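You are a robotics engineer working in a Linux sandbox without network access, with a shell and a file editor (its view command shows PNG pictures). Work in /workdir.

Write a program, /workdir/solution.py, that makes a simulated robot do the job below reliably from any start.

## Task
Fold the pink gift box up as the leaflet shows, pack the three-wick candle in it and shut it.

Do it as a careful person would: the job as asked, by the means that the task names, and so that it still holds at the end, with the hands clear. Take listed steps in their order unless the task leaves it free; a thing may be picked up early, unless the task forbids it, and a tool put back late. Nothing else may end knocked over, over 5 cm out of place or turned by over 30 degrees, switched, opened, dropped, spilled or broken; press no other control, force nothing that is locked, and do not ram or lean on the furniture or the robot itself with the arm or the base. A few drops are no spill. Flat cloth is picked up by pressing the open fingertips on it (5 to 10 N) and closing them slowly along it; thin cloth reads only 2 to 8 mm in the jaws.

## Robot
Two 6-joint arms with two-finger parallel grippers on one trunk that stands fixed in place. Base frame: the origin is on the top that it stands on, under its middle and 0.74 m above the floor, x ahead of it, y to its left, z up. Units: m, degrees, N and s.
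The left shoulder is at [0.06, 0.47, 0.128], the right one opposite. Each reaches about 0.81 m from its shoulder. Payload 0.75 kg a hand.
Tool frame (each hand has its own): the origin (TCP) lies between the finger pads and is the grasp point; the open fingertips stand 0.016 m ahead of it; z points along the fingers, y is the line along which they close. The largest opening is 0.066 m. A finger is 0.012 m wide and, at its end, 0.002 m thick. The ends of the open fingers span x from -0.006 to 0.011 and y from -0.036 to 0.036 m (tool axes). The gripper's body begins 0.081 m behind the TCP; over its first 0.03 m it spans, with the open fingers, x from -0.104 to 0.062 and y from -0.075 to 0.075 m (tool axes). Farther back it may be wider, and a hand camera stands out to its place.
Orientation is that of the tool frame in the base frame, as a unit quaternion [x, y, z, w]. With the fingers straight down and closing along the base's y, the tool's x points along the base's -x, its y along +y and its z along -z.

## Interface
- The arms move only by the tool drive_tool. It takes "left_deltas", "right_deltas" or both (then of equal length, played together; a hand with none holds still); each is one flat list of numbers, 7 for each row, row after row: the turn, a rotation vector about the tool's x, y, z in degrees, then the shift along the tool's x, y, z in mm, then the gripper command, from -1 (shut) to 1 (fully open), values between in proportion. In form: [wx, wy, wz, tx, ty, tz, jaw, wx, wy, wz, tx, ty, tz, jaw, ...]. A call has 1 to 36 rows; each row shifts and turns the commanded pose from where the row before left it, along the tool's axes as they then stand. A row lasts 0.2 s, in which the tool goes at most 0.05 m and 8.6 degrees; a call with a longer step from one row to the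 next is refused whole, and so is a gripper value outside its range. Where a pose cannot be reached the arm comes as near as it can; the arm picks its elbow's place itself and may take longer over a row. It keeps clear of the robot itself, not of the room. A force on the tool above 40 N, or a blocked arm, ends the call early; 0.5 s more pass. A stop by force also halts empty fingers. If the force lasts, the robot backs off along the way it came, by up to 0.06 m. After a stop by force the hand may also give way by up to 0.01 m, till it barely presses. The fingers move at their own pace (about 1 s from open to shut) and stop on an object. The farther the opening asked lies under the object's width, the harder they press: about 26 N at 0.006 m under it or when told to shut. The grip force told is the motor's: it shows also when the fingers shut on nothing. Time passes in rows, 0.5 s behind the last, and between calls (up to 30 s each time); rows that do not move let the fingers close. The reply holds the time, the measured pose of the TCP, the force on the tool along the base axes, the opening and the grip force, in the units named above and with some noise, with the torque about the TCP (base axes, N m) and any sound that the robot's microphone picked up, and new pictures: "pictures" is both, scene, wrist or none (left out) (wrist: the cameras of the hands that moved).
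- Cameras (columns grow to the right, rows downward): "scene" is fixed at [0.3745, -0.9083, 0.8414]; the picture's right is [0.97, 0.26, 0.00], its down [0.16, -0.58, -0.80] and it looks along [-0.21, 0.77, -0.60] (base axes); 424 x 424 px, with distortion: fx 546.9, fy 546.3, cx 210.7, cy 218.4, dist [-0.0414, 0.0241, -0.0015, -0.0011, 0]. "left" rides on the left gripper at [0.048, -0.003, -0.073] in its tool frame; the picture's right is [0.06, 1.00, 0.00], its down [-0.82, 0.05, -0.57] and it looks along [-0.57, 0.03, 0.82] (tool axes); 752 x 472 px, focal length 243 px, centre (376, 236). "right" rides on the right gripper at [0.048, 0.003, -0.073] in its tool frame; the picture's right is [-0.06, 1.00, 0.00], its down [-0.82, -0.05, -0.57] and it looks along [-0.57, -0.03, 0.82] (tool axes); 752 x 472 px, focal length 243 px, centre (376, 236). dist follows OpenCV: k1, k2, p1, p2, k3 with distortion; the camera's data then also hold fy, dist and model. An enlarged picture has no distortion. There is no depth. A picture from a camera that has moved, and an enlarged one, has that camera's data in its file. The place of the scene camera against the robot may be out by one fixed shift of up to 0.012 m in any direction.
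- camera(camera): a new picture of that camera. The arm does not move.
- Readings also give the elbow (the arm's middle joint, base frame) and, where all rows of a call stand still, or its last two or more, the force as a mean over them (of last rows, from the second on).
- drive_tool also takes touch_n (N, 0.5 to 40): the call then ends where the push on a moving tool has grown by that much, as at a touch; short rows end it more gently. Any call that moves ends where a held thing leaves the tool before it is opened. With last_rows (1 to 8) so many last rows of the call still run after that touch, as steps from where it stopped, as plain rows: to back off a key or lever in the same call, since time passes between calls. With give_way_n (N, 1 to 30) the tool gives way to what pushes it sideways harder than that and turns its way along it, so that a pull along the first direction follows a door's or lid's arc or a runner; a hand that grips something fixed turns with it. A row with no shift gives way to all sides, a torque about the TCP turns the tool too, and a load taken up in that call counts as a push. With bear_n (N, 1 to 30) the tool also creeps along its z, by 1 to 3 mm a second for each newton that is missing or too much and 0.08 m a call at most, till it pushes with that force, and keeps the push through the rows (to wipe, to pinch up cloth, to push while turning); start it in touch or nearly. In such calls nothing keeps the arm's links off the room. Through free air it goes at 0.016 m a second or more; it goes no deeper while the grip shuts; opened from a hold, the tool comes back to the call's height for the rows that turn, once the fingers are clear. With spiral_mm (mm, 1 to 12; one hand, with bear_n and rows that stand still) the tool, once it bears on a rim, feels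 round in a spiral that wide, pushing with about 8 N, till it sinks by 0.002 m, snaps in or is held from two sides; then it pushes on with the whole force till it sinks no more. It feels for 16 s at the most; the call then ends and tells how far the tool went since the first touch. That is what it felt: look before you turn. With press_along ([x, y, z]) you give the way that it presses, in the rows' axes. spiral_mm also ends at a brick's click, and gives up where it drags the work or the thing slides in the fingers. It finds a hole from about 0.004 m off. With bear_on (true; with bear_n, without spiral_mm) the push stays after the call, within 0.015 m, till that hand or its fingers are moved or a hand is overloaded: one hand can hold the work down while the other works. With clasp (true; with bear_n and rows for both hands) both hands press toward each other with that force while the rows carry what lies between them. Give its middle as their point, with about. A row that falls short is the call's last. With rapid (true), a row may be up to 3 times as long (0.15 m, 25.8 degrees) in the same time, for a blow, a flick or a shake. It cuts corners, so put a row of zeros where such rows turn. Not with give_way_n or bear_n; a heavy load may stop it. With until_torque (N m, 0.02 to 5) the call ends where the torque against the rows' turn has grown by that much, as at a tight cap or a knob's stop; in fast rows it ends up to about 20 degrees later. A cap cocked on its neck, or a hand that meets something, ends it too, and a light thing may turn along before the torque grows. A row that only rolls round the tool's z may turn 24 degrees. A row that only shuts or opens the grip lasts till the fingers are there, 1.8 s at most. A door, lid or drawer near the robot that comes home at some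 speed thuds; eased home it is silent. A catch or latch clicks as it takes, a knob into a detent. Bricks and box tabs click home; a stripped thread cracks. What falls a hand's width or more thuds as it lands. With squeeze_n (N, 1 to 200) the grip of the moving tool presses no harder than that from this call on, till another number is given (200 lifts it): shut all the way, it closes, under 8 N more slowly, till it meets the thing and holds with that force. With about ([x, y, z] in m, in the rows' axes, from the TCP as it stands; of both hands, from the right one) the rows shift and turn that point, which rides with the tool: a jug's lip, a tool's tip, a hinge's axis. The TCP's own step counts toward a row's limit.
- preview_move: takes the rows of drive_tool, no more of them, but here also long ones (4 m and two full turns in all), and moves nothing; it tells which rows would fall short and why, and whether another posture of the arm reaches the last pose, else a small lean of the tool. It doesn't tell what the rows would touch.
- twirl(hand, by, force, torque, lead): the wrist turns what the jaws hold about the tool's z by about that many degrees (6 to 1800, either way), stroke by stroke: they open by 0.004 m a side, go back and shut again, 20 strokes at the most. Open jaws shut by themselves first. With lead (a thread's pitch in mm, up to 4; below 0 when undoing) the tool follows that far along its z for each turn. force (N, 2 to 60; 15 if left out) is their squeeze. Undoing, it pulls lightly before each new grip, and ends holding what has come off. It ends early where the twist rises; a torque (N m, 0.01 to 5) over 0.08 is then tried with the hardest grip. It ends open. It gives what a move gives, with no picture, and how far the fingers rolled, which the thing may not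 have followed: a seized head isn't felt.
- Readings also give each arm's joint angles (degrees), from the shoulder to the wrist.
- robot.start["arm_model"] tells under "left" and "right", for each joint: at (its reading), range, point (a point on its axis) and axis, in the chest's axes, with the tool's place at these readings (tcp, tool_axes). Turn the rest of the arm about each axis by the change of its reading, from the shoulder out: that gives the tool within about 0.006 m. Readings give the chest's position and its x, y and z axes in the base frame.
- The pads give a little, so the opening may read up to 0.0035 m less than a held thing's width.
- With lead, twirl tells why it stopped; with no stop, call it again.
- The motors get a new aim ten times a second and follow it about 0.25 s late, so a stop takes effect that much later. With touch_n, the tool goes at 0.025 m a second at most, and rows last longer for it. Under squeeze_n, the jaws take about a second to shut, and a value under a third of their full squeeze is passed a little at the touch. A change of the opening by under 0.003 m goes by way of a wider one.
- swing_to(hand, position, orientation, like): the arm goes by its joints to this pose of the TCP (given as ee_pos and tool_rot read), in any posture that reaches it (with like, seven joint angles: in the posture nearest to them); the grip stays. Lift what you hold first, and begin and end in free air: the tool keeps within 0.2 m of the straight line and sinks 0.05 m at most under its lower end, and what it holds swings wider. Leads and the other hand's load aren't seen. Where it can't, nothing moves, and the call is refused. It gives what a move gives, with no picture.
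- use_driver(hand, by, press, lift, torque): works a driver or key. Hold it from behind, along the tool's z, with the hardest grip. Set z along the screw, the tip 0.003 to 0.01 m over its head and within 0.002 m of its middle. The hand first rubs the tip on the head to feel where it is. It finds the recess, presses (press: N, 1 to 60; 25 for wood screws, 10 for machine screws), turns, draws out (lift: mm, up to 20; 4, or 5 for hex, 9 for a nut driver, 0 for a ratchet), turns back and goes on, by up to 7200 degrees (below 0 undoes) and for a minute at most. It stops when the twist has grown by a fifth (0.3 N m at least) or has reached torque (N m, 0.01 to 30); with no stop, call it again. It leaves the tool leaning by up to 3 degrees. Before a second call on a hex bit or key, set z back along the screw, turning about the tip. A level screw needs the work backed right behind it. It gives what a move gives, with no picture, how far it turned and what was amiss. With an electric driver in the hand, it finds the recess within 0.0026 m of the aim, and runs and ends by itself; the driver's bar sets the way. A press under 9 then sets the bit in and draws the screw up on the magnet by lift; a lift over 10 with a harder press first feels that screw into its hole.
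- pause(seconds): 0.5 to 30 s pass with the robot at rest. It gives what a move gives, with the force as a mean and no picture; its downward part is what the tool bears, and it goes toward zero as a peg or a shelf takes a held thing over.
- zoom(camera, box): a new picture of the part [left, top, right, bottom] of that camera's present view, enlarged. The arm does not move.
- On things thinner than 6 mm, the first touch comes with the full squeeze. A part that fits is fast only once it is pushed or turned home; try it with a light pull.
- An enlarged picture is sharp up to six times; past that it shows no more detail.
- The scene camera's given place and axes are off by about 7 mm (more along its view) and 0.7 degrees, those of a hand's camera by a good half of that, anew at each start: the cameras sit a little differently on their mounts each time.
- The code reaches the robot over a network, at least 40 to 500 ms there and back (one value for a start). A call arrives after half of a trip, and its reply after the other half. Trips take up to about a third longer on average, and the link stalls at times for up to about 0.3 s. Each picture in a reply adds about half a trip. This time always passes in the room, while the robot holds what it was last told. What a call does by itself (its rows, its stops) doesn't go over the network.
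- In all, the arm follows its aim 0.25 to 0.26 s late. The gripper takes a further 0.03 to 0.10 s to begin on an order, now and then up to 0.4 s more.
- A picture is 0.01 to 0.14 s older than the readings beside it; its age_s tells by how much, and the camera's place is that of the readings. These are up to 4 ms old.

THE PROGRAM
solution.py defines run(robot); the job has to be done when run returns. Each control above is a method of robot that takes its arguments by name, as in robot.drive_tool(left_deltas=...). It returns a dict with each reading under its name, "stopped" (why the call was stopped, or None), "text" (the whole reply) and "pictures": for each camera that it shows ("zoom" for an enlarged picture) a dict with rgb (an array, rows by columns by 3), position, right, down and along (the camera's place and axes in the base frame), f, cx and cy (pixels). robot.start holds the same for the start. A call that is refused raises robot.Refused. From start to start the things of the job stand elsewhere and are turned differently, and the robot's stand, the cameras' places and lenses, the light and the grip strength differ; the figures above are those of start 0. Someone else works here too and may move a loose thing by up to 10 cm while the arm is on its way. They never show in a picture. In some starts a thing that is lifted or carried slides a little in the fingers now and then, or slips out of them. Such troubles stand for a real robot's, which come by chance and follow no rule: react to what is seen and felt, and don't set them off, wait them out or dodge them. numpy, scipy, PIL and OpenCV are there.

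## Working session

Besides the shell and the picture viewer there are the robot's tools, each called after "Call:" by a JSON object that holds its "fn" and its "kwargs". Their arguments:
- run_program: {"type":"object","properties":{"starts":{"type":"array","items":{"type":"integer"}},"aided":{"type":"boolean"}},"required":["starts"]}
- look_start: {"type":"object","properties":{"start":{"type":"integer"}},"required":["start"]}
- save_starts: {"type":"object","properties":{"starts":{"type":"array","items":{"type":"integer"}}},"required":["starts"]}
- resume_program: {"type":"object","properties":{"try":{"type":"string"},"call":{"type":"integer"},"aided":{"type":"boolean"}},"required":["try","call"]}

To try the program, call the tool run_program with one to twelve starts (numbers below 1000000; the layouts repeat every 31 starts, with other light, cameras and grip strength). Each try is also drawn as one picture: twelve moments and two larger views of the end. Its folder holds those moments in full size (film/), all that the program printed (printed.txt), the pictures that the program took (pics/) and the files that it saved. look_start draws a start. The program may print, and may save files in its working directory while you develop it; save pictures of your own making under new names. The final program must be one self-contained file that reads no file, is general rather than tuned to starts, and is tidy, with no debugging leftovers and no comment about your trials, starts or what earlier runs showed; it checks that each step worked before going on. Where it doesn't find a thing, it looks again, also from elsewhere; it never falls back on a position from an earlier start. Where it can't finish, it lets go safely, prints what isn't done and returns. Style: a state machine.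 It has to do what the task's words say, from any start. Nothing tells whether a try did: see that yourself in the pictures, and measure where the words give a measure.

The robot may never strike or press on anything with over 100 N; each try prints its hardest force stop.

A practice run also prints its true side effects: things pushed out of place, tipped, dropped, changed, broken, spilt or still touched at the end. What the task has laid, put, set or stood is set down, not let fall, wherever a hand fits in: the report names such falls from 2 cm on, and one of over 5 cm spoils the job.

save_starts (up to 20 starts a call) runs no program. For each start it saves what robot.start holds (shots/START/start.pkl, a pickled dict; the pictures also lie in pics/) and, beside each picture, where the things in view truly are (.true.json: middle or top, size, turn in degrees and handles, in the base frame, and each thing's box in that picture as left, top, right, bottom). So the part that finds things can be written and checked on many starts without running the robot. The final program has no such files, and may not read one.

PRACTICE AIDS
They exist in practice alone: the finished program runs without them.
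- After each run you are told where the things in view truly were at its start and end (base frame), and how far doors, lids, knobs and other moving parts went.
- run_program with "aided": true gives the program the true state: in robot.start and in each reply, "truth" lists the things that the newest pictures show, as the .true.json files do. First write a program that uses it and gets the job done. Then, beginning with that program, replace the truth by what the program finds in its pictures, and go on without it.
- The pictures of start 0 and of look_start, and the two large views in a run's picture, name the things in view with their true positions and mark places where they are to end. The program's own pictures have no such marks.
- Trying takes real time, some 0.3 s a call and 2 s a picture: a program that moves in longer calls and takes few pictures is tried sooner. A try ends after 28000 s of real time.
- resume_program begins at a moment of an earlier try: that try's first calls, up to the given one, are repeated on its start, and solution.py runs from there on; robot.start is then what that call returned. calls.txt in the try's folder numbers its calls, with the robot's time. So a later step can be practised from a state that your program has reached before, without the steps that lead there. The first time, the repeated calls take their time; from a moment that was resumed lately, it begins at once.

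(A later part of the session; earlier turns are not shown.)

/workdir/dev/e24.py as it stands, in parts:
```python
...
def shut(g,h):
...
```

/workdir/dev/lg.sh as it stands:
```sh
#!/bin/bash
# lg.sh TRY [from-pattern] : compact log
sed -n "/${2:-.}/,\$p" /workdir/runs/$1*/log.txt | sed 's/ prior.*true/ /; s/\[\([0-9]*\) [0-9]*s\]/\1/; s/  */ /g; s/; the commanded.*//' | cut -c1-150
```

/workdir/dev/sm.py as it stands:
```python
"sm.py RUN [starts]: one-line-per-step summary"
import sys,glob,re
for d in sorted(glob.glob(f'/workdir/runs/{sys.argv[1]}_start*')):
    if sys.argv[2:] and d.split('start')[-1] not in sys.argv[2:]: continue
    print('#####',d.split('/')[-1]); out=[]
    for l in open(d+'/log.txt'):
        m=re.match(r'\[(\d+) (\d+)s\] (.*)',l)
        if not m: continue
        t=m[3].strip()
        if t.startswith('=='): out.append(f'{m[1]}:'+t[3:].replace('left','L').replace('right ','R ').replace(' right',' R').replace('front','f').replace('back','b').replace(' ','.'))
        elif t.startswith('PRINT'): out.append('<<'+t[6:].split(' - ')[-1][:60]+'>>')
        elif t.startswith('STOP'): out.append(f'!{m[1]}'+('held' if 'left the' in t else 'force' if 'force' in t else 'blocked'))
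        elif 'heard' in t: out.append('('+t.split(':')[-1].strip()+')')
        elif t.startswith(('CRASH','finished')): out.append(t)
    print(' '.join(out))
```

Call:
{"fn": "run_program", "kwargs": {"starts": [95,122], "aided": true}}

```text
start 95: the program ran to its end; ended at 32 s after 17 calls; force stops 0; side effects: none; picture: runs/097_start95/film.png
truly, at the start (base frame, m): pink gift box middle [0.148, 0.005, 0.002], turned 113.0 degrees; three-wick candle middle [0.073, 0.298, 0.017], turned -142.0 degrees; pink gift box inside top [0.144, 0.003, 0.003], turned 113.0 degrees; pink gift box left inner wall middle [0.215, -0.156, 0.002], turned to 0.0 degrees (shut 90.0, open 0.0); pink gift box left wall top middle [0.204, -0.129, 0.002], turned to 0.0 degrees (shut 90.0, open 0.0)
truly, at the end (base frame, m): pink gift box middle [0.148, 0.005, 0.002], turned 113.0 degrees; three-wick candle middle [0.073, 0.298, 0.017], turned -142.0 degrees; pink gift box inside top [0.144, 0.003, 0.003], turned 113.0 degrees; pink gift box left inner wall middle [0.215, -0.156, 0.002], turned to 0.0 degrees (shut 90.0, open 0.0); pink gift box left wall top middle [0.204, -0.129, 0.002], turned to 0.0 degrees (shut 90.0, open 0.0); pink gift box right front ear middle [0.178, 0.135, 0.002], turned to -0.0 degrees (shut 90.0, open 0.0); pink gift box left outer wall middle [0.192, -0.101, 0.002], turned to -0.0 degrees (shut 90.0, open 0.0); pink gift box left front ear middle [0.263, -0.064, 0.002], turned to -0.0 degrees (shut 90.0, open 0.0); pink gift box left back ear middle [0.117, -0.126, 0.002], turned to 0.0 degrees (shut 90.0, open 0.0); pink gift box right wall top middle [0.091, 0.138, 0.002], turned to 0.0 degrees (shut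 90.0, open 0.0); pink gift box front wall middle [0.221, 0.036, 0.002], turned to 0.0 degrees (shut 90.0, open 0.0); pink gift box right outer wall middle [0.103, 0.111, 0.002], turned to -0.0 degrees (shut 90.0, open 0.0); pink gift box right inner wall middle [0.08, 0.165, 0.002], turned to 0.0 degrees (shut 90.0, open 0.0); pink gift box left lid wing middle [0.037, -0.146, 0.002], turned to 0.0 degrees (shut 90.0, open 0.0); pink gift box back wall middle [0.073, -0.027, 0.002], turned to -0.0 degrees (shut 90.0, open 0.0); pink gift box right back ear middle [0.033, 0.074, 0.002], turned to 0.0 degrees (shut 90.0, open 0.0)
truly, parts that move: pink gift box left inner wall turns from 90 (shut) to 0 (open) degrees: 0 at the start, 0 to 0 on the way, 0 at the end; pink gift box left wall top turns from 90 (shut) to 0 (open) degrees: 0 at the start, 0 to 0 on the way, 0 at the end; pink gift box right front ear turns from 90 (shut) to 0 (open) degrees: -0 at the start, -0 to -0 on the way, -0 at the end; pink gift box front wall turns from 90 (shut) to 0 (open) degrees: 0 at the start, 0 to 0 on the way, 0 at the end; pink gift box right wall top turns from 90 (shut) to 0 (open) degrees: 0 at the start, 0 to 0 on the way, 0 at the end; pink gift box right outer wall turns from 90 (shut) to 0 (open) degrees: -0 at the start, -0 to -0 on the way, -0 at the end; pink gift box right inner wall turns from 90 (shut) to 0 (open) degrees: 0 at the start, 0 to 0 on the way, 0 at the end; pink gift box right back ear turns from 90 (shut) to 0 (open) degrees: 0 at the start, 0 to 0 on the way, 0 at the end

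start 122: the program ran to its end; ended at 29 s after 17 calls; force stops 0; side effects: none; picture: runs/097_start122/film.png
truly, at the start (base frame, m): pink gift box middle [0.222, -0.014, 0.002], turned 89.0 degrees; three-wick candle middle [0.108, 0.269, 0.017], turned 28.0 degrees; pink gift box inside top [0.218, -0.014, 0.003], turned 89.0 degrees; pink gift box left front ear middle [0.3, -0.123, 0.002], turned to -0.0 degrees (shut 90.0, open 0.0); pink gift box front wall middle [0.302, -0.014, 0.002], turned to 0.0 degrees (shut 90.0, open 0.0); pink gift box left outer wall middle [0.22, -0.129, 0.002], turned to -0.0 degrees (shut 90.0, open 0.0); pink gift box left wall top middle [0.22, -0.158, 0.002], turned to 0.0 degrees (shut 90.0, open 0.0); pink gift box right front ear middle [0.302, 0.094, 0.002], turned to -0.0 degrees (shut 90.0, open 0.0); pink gift box left inner wall middle [0.22, -0.188, 0.002], turned to 0.0 degrees (shut 90.0, open 0.0); pink gift box left back ear middle [0.141, -0.121, 0.002], turned to 0.0 degrees (shut 90.0, open 0.0); pink gift box right outer wall middle [0.223, 0.101, 0.002], turned to -0.0 degrees (shut 90.0, open 0.0); pink gift box back wall middle [0.141, -0.013, 0.002], turned to -0.0 degrees (shut 90.0, open 0.0); pink gift box right wall top middle [0.223, 0.131, 0.002], turned to 0.0 degrees (shut 90.0, open 0.0); pink gift box right inner wall middle [0.223, 0.161, 0.002], turned to 0.0 degrees (shut 90.0, open 0.0); pink gift box right back ear middle [0.143, 0.096, 0.002], turned to 0.0 degrees (shut 90.0, open 0.0); pink gift box left lid wing middle [0.06, -0.108, 0.002], turned to 0.0 degrees (shut 90.0, open 0.0)
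truly, at the end (base frame, m): pink gift box middle [0.222, -0.014, 0.002], turned 89.0 degrees; three-wick candle middle [0.108, 0.269, 0.017], turned 28.0 degrees; pink gift box inside top [0.218, -0.014, 0.003], turned 89.0 degrees; pink gift box left inner wall middle [0.22, -0.188, 0.002], turned to 0.0 degrees (shut 90.0, open 0.0); pink gift box left wall top middle [0.22, -0.158, 0.002], turned to 0.0 degrees (shut 90.0, open 0.0); pink gift box right inner wall middle [0.223, 0.161, 0.002], turned to 0.0 degrees (shut 90.0, open 0.0); pink gift box left outer wall middle [0.22, -0.129, 0.002], turned to -0.0 degrees (shut 90.0, open 0.0); pink gift box right wall top middle [0.223, 0.131, 0.002], turned to 0.0 degrees (shut 90.0, open 0.0); pink gift box left front ear middle [0.3, -0.123, 0.002], turned to -0.0 degrees (shut 90.0, open 0.0); pink gift box right outer wall middle [0.223, 0.101, 0.002], turned to -0.0 degrees (shut 90.0, open 0.0); pink gift box right front ear middle [0.302, 0.094, 0.002], turned to -0.0 degrees (shut 90.0, open 0.0); pink gift box left back ear middle [0.141, -0.121, 0.002], turned to 0.0 degrees (shut 90.0, open 0.0); pink gift box right back ear middle [0.143, 0.096, 0.002], turned to 0.0 degrees (shut 90.0, open 0.0); pink gift box front wall middle [0.302, -0.014, 0.002], turned to 0.0 degrees (shut 90.0, open 0.0); pink gift box left lid wing middle [0.06, -0.108, 0.002], turned to 0.0 degrees (shut 90.0, open 0.0); pink gift box back wall middle [0.141, -0.013, 0.002], turned to -0.0 degrees (shut 90.0, open 0.0)
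truly, parts that move: pink gift box left front ear turns from 90 (shut) to 0 (open) degrees: -0 at the start, -0 to -0 on the way, -0 at the end; pink gift box front wall turns from 90 (shut) to 0 (open) degrees: 0 at the start, 0 to 0 on the way, 0 at the end; pink gift box left outer wall turns from 90 (shut) to 0 (open) degrees: -0 at the start, -0 to -0 on the way, -0 at the end; pink gift box left wall top turns from 90 (shut) to 0 (open) degrees: 0 at the start, 0 to 0 on the way, 0 at the end; pink gift box right front ear turns from 90 (shut) to 0 (open) degrees: -0 at the start, -0 to -0 on the way, -0 at the end; pink gift box left inner wall turns from 90 (shut) to 0 (open) degrees: 0 at the start, 0 to 0 on the way, 0 at the end; pink gift box left back ear turns from 90 (shut) to 0 (open) degrees: 0 at the start, 0 to 0 on the way, 0 at the end; pink gift box right outer wall turns from 90 (shut) to 0 (open) degrees: -0 at the start, -0 to -0 on the way, -0 at the end
```

```bash
cd /workdir; cat > dev/s.sh <<'E'
#!/bin/bash
python3 /workdir/dev/sm.py "$@" | sed 's/finished.*//; s/<<The candle is packed and the box is shut.>>/OK/; s/fold_ear/fe/g; s/[0-9]*:find_blank //; s/(click, click)/cc/g; s/slide_to_b_station/slide/; s/right_b_wall/rbw/g; s/_candle//g; s/bend_flap/bf/g; s/fold_wing/fw/g; s/_side//g; s/_again//; s/_blank//g'
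E
chmod +x dev/s.sh; dev/s.sh 097; dev/lg.sh 097_start95 "== pack_candle" | sed '/== bend_flap/q' | tail -52 | cut -c1-120
```

```text
##### 097_start122
17:find CRASH Traceback (most recent call last): 
##### 097_start95
17:find CRASH Traceback (most recent call last): 
```

```bash
cd /workdir; tail -30 runs/097_start95/log.txt; cat src/z_debug.py; wc -l src/*.py
```

```text
[0 0s] start [148.0, 5.0, 23.0] candle [73.0, 298.0, 128.0] scene [ 624. -619.  743.]
[0 0s] == find_blank
[3 4s]      . find_blank:1079   | l g66 e[0,1,-3] F[7,-5,-1] | r g66 e[1,1,-3] F[6,7,1]
[5 7s]      . find_blank:1081   | l g66 e[0,0,1] F[-4,9,-2] | r g66 e[0,1,1] F[-4,-9,-2]
[6 8s]      . find_blank:1081   | l g66 e[0,0,1] F[-4,9,-1] | r g66 e[0,1,1] F[-5,-9,-2]
[7 11s]      . find_blank:1081   | l g66 e[0,2,-1] F[6,-10,-1] | r g66 e[0,2,0] F[4,9,0]
[8 12s]      . find_blank:1081   | l g66 e[-1,2,0] F[4,-8,-2] | r g66 e[-1,1,1] F[4,7,1]
[9 16s]      . find_blank:1081   | l g66 e[0,0,1] F[-7,7,-3] | r g66 e[0,0,0] F[-9,-9,-3]
[10 17s]      . find_blank:1081   | l g66 e[1,0,1] F[-5,6,0] | r g66 e[1,-1,0] F[-8,-6,-3]
[11 20s]      . find_blank:1081   | l g66 e[0,1,-2] F[2,-1,-8] | r g66 e[0,0,-1] F[0,-1,-8]
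[12 20s]      . find_blank:1081   | l g66 e[0,1,-1] F[2,-1,-7] | r g66 e[1,0,0] F[0,-2,-7]
[13 23s]      . find_blank:1081   | l g66 e[-1,1,-1] F[5,-10,0] | r g66 e[0,1,1] F[4,9,1]
[14 24s]      . find_blank:1081   | l g66 e[-1,1,-1] F[4,-9,0] | r g66 e[0,0,1] F[4,9,2]
[17 30s]   calib 11 [1 1 1 1 1 1 1 1 1 1 1] [152.5, 6.1, 22.6] true [148.0, 5.0, 23.0] l [-0.1  0.2 -0.2  0.6 -0.9 -1.4] [-0.1 -1.  -1.5] r [ 0.4  0.1 -0.6 -0.3 -1.2  4.3] [ 0.   0.9 -2.8]
[17 30s] == find_candle
[17 30s] CRASH Traceback (most recent call last):
  File "solution.py", line 2149, in run
    try: _run(robot)
         ~~~~^^^^^^^
  File "solution.py", line 2030, in run
    state, step = transition(rig, state)
                  ~~~~~~~~~~^^^^^^^^^^^^
  File "solution.py", line 2127, in transition
    pickle.dump(st, SNAP); SNAP.flush()
    ~~~~~~~~~~~^^^^^^^^^^
_pickle.PicklingError: Can't pickle <function find_blank at 0x7f375c91f920>: import of module '<run_path>' failed

[17 30s] finished 


# ==DEBUG==
import pickle, time, sys, traceback, base64
LOG = open('log.txt', 'w')
REC = open('rec.pkl', 'wb')
SNAP = open('snaps.pkl', 'wb')
OPT = dict(truth=False, stop=None, state=None, film=())
TN = {'front wall': 'front', 'back wall': 'back', 'lid': 'lid', 'tuck flap': 'tuck'}
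for _a, _b in (('right', 'left'), ('left', 'right')):
    for _c, _d in (('front ear', 'front ear'), ('back ear', 'back ear'), ('lid wing', 'wing'), ('outer wall', 'outer'), ('wall top', 'top'), ('inner wall', 'inner')):
        TN[_a + ' ' + _c] = _b + ' ' + _d
class D: n = 0; t = 0; ang = {}; box = candle = None; g = None; fresh = {}; step = ''
def log(*a): print(f'[{D.n} {D.t:.0f}s]', *a, file=LOG, flush=True)
def short(k): return ''.join(w[0].upper() if w in HANDS else w[0] if len(k.split()) == 3 and w != 'ear' else w[:3] for w in k.split())
def angs(a, ref=None, lim=3): return ' '.join(f'{short(k)}={a[k]:.0f}' for k in a if abs(a[k] - (ref or FLAT)[k]) > lim)
def xyh(F): return np.round([*F[:2, 3], heading(F)], 1).tolist()
def tplace(t): return place(*np.array(t['centre'][:2]) * 1000, t['yaw'] - 90) if t else np.eye(4)
def take_truth(r):
    for t in r.get('truth') or ():
        k = t['name'].replace('pink gift box ', '')
        if k in TN: D.ang[TN[k]] = t['now']; D.fresh[TN[k]] = D.n
        elif k == 'pink gift box': D.box = t
        elif 'candle' in k: D.candle = t
_call = Mover.call
def call(g, control, **k):
    if control == 'drive_tool' and 'pictures' not in k and any(f in D.step for f in OPT['film']): k['pictures'] = 'scene'; film = True
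    else: film = False
    f = sys._getframe(1); names = []
    while f: names.append(f.f_code.co_name); f = f.f_back
    if control == 'drive_tool' and set(names) & set(OPT.get('split', '').split(',')) and 'glide' not in names and 'look' not in names and 'hold' not in names and 'let_go' not in names and names.count('call') < 2:
        keys = [x for x in k if x.endswith('_deltas')]; rows = int(OPT.get('rows', 3)) * 7
        for i in range(0, len(k[keys[0]]), rows):
            r = call(g, control, **{**k, 'pictures': 'wrist', **{x: k[x][i:i + rows] for x in keys}})
            log('        at', *[f'{h[0]}{g.reached(h).point.round().astype(int).tolist()}' for h in HANDS])
            if r['stopped']: break
        return r
    D.n += 1
    r = _call(g, control, **k); D.t = r.get('t', D.t); before = dict(D.ang); take_truth(r)
    for c, p in (r.get('pictures') or {}).items(): p['file'] = f'{D.n:03d}_{c}'
    if r['stopped']: log('   STOP', sys._getframe(2).f_code.co_name, r['stopped'][:120])
    for line in r['text'].split('\n'):
        if 'heard' in line: log('  ', line[:100])
        if re.search('short|reach|near as', line) and 'every row' not in line: log('   SHORT', control, line[:300])
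    if control in ('drive_tool', 'swing_to'):
        f = sys._getframe(1)
        while f and ('rig' not in f.f_locals or f.f_code.co_name[0] == '<'): f = f.f_back
        at = f and f'{f.f_code.co_name}:{f.f_lineno}'; moved = [h for h in HANDS if h + '_deltas' in k or k.get('hand') == h]
        pickle.dump(dict(kind='move', n=D.n, at=at, ang=dict(D.ang), tbox=D.box, tcandle=D.candle, frame=g.box and g.box.frame, hands={h: (a.tool(a.q), a.opening) for h, a in g.arms.items()}), REC)
        if control == 'drive_tool':
            box = xyh(tplace(D.box)); shifted = norm(np.subtract(box, getattr(D, 'lastbox', box))) > 1.9; D.lastbox = box
            log('     .', at, angs(D.ang, {**FLAT, **before}, 1.4), f'box{box}' if shifted else '', *[f"| {h[0]} g{g.arms[h].opening:.0f} e{(g.reached(h).point - g.now(h).point).round().astype(int).tolist()} F{np.round(r[h + '_ft_force']).astype(int).tolist()}".replace(', ', ',') for h in moved])
    return r
Mover.call = call
_vinit = View.__init__
def vinit(v, picture, camera, slack): _vinit(v, picture, camera, slack); v.file = picture.get('file', '000_scene'); v.first = camera.copy()
View.__init__ = vinit
def record(kind, views, **k):
    g = D.g
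    pickle.dump(dict(kind=kind, n=D.n, step=D.step, views=[(v.file, v.first, v.slack[::3], v.focal, v.centre + .5) for v in views], ang=dict(D.ang), fresh=dict(D.fresh), tbox=D.box, tcandle=D.candle,
                     candle=g.candle, packed=g.packed, holder=g.holder, hands={h: (a.tool(a.q), a.opening) for h, a in g.arms.items()}, **k), REC); REC.flush()
_track = track
def track(starts, views, unsure, *a):
    t0 = time.process_time(); prior = starts[0]
    found = _track(starts, views, unsure, *a); raw = found
    fresh = {n: v for n, v in D.ang.items() if D.fresh[n] >= D.n - 2}
    if OPT['truth'] and found: found = found.bent(fresh)
    record('track', views, frame=prior.frame, angles=dict(prior.angles), before=dict(starts[-1].angles), unsure=list(unsure), fixed=a and list(a[0]), found=raw and (raw.frame, raw.angles))
    log('  track', len(views), 'prior', xyh(prior.frame), 'got', found and xyh(found.frame), 'true', xyh(tplace(D.box)), f'cpu {time.process_time() - t0:.1f}', raw and f'agree {agreement(raw, views):.2f}',
        '\n        saw', raw and angs(raw.angles, {**FLAT, **getattr(D, 'told', {})}, 1.5), '| off', raw and fresh and angs({n: raw.angles[n] - fresh[n] for n in fresh}, None, 3))
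    if raw: D.told = dict(raw.angles)
    return found
_agree = agreement
def agreement(box, views):
    out = _agree(box, views)
    if sys._getframe(1).f_code.co_name == 'confirm':
        record('confirm', views, frame=D.g.frame, angles=box.angles, found=(box.frame, box.angles)); log(f'  confirm {out:.2f} apart {apart(box.frame, D.g.frame):.1f}')
    return out
_alc = align_candle
def align_candle(top, views, *a, **k):
    found = _alc(top, views, *a, **k); record('candle', views, frame=top, found=found)
    log('  candle', 'got', found is not None and xyh(found), found is not None and round(found[2, 3]), 'true', D.candle and (xyh(tplace(D.candle)), D.candle['centre'][2], D.candle['tilt']))
    return found
_cal = Rig.calibrate
def calibrate(g, sightings, blanks):
    out = _cal(g, sightings, blanks)
    log('  calib', len(sightings), out[1].astype(int), xyh(out[0][-1]), 'true', xyh(tplace(D.box)), *[f'{h[0]} {deg(a.bias).round(1)} {a.shift.round(1)}' for h, a in g.arms.items()])
    return out
Rig.calibrate = calibrate
_next = transition
def transition(g, state):
    state, s = _next(g, state); D.step = ' '.join([s[0].__name__, *map(str, s[1:])]) if s else 'end'; log('==', D.step)
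    st = {k: v for k, v in vars(g).items() if k not in ('robot', 'overview', 'arms', 'box', 'sightings')}
    st.update(arms={h: {**vars(a), 'aim': vars(a.aim)} for h, a in g.arms.items()}, box=g.box and vars(g.box), sightings=[vars(x) for x in g.sightings],
              over=(g.overview.camera, g.overview.focal, g.overview.centre), n=D.n, ang=D.ang, fresh=D.fresh, step=D.step)
    pickle.dump(st, SNAP); SNAP.flush()
    D.steps = getattr(D, 'steps', 0) + 1
    if s and OPT['stop'] and OPT['stop'] in D.step or D.steps > int(OPT.get('steps', 999)): return None, None
    return state, s
_rinit = Rig.__init__
def rinit(g, robot):
    D.g = g
    if not OPT['state']:
        _rinit(g, robot); take_truth(robot.start); log('start', xyh(tplace(D.box)), 'candle', xyh(tplace(D.candle)), 'scene', g.given_scene[:3, 3].round()); return
    st = pickle.loads(base64.b64decode(OPT['state'])); D.n, D.ang, D.fresh = st.pop('n'), st.pop('ang'), st.pop('fresh'); st.pop('step')
    camera, focal, centre = st.pop('over'); g.overview = View(dict(rgb=np.zeros((424, 424, 3), 'u1'), f=focal, cx=centre[0] + .5, cy=centre[1] + .5), camera, (0, 0))
    vars(g).update(st); g.robot = robot; g.box = g.box and Box(**g.box); g.sightings = [Sighting(**x) for x in g.sightings]
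    for h, v in list(g.arms.items()):
        a = g.arms[h] = Arm.__new__(Arm); vars(a).update(v); a.aim = Aim(**a.aim)
    for k, v in OPT.get('attrs', {}).items(): vars(g).setdefault(k, v)
Rig.__init__ = rinit
_print = print
def print(*a, **k):
    if 'file' not in k: log('PRINT', *a)
    else: _print(*a, **k)
_run = run
def run(robot):
    try: _run(robot)
    except Exception: log('CRASH', traceback.format_exc())
    log('finished', angs(D.ang))
   135 src/a_base.py
   127 src/b_box.py
    89 src/c_track.py
   255 src/c_vision.py
   291 src/d_rig.py
   164 src/e_look.py
   808 src/f_steps.py
   162 src/g_main.py
    17 src/x_prev.py
   120 src/z_debug.py
  2168 total
```

```bash
cd /workdir; cat dev/mkd.py; cat dev/mk2.sh; cat dev/p_drop.py
```

```text
"mkd.py key=value ... [from=TRY:STEPTEXT[:k]] : debug build"
import sys,pickle,base64,glob,subprocess
subprocess.run(['/workdir/dev/mk2.sh','z_debug.py']); opt={}
for a in sys.argv[1:]:
    k,v=a.split('=',1)
    if k=='from':
        t,n=v.split(':'); d=glob.glob(f'/workdir/runs/{t}*')[0]; f=open(d+'/snaps.pkl','rb'); S={}
        while True:
            try: x=pickle.load(f); S[x['n']]=x
            except EOFError: break
        x=S[int(n)]; opt['state']=base64.b64encode(pickle.dumps(x)); print(d.split('/')[-1],x['n'],x['step'])
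    else: opt[k]=v.split(',') if k=='film' else eval(v) if k=='attrs' else v
open('/workdir/solution.py','a').write(f'OPT.update({opt!r})\n'+(open(opt['patch']).read() if 'patch' in opt else ''))
#!/bin/bash
# mk2.sh [extra files] : solution.py from src
cd /workdir/src; cat a_base.py b_box.py c_vision.py c_track.py d_rig.py e_look.py f_steps.py g_main.py "$@" > ../solution.py; python3 -m py_compile ../solution.py
_confirm = Rig.confirm
def confirm(g, hand):
    if g.carrier and g.now(g.carrier).point[2] > 60 and not getattr(D, 'dropped', 0):
        D.dropped = 1; h = g.carrier; a = g.now(h); g.carrier = None
        g.go(h, a.by(13, 6, 0).but(axes=rot(Z * .15) @ a.axes), step=6); g.go(h, g.now(h).but(gap=62), step=40); raise Trouble('dropped on purpose')
    _confirm(g, hand)
Rig.confirm = confirm
```

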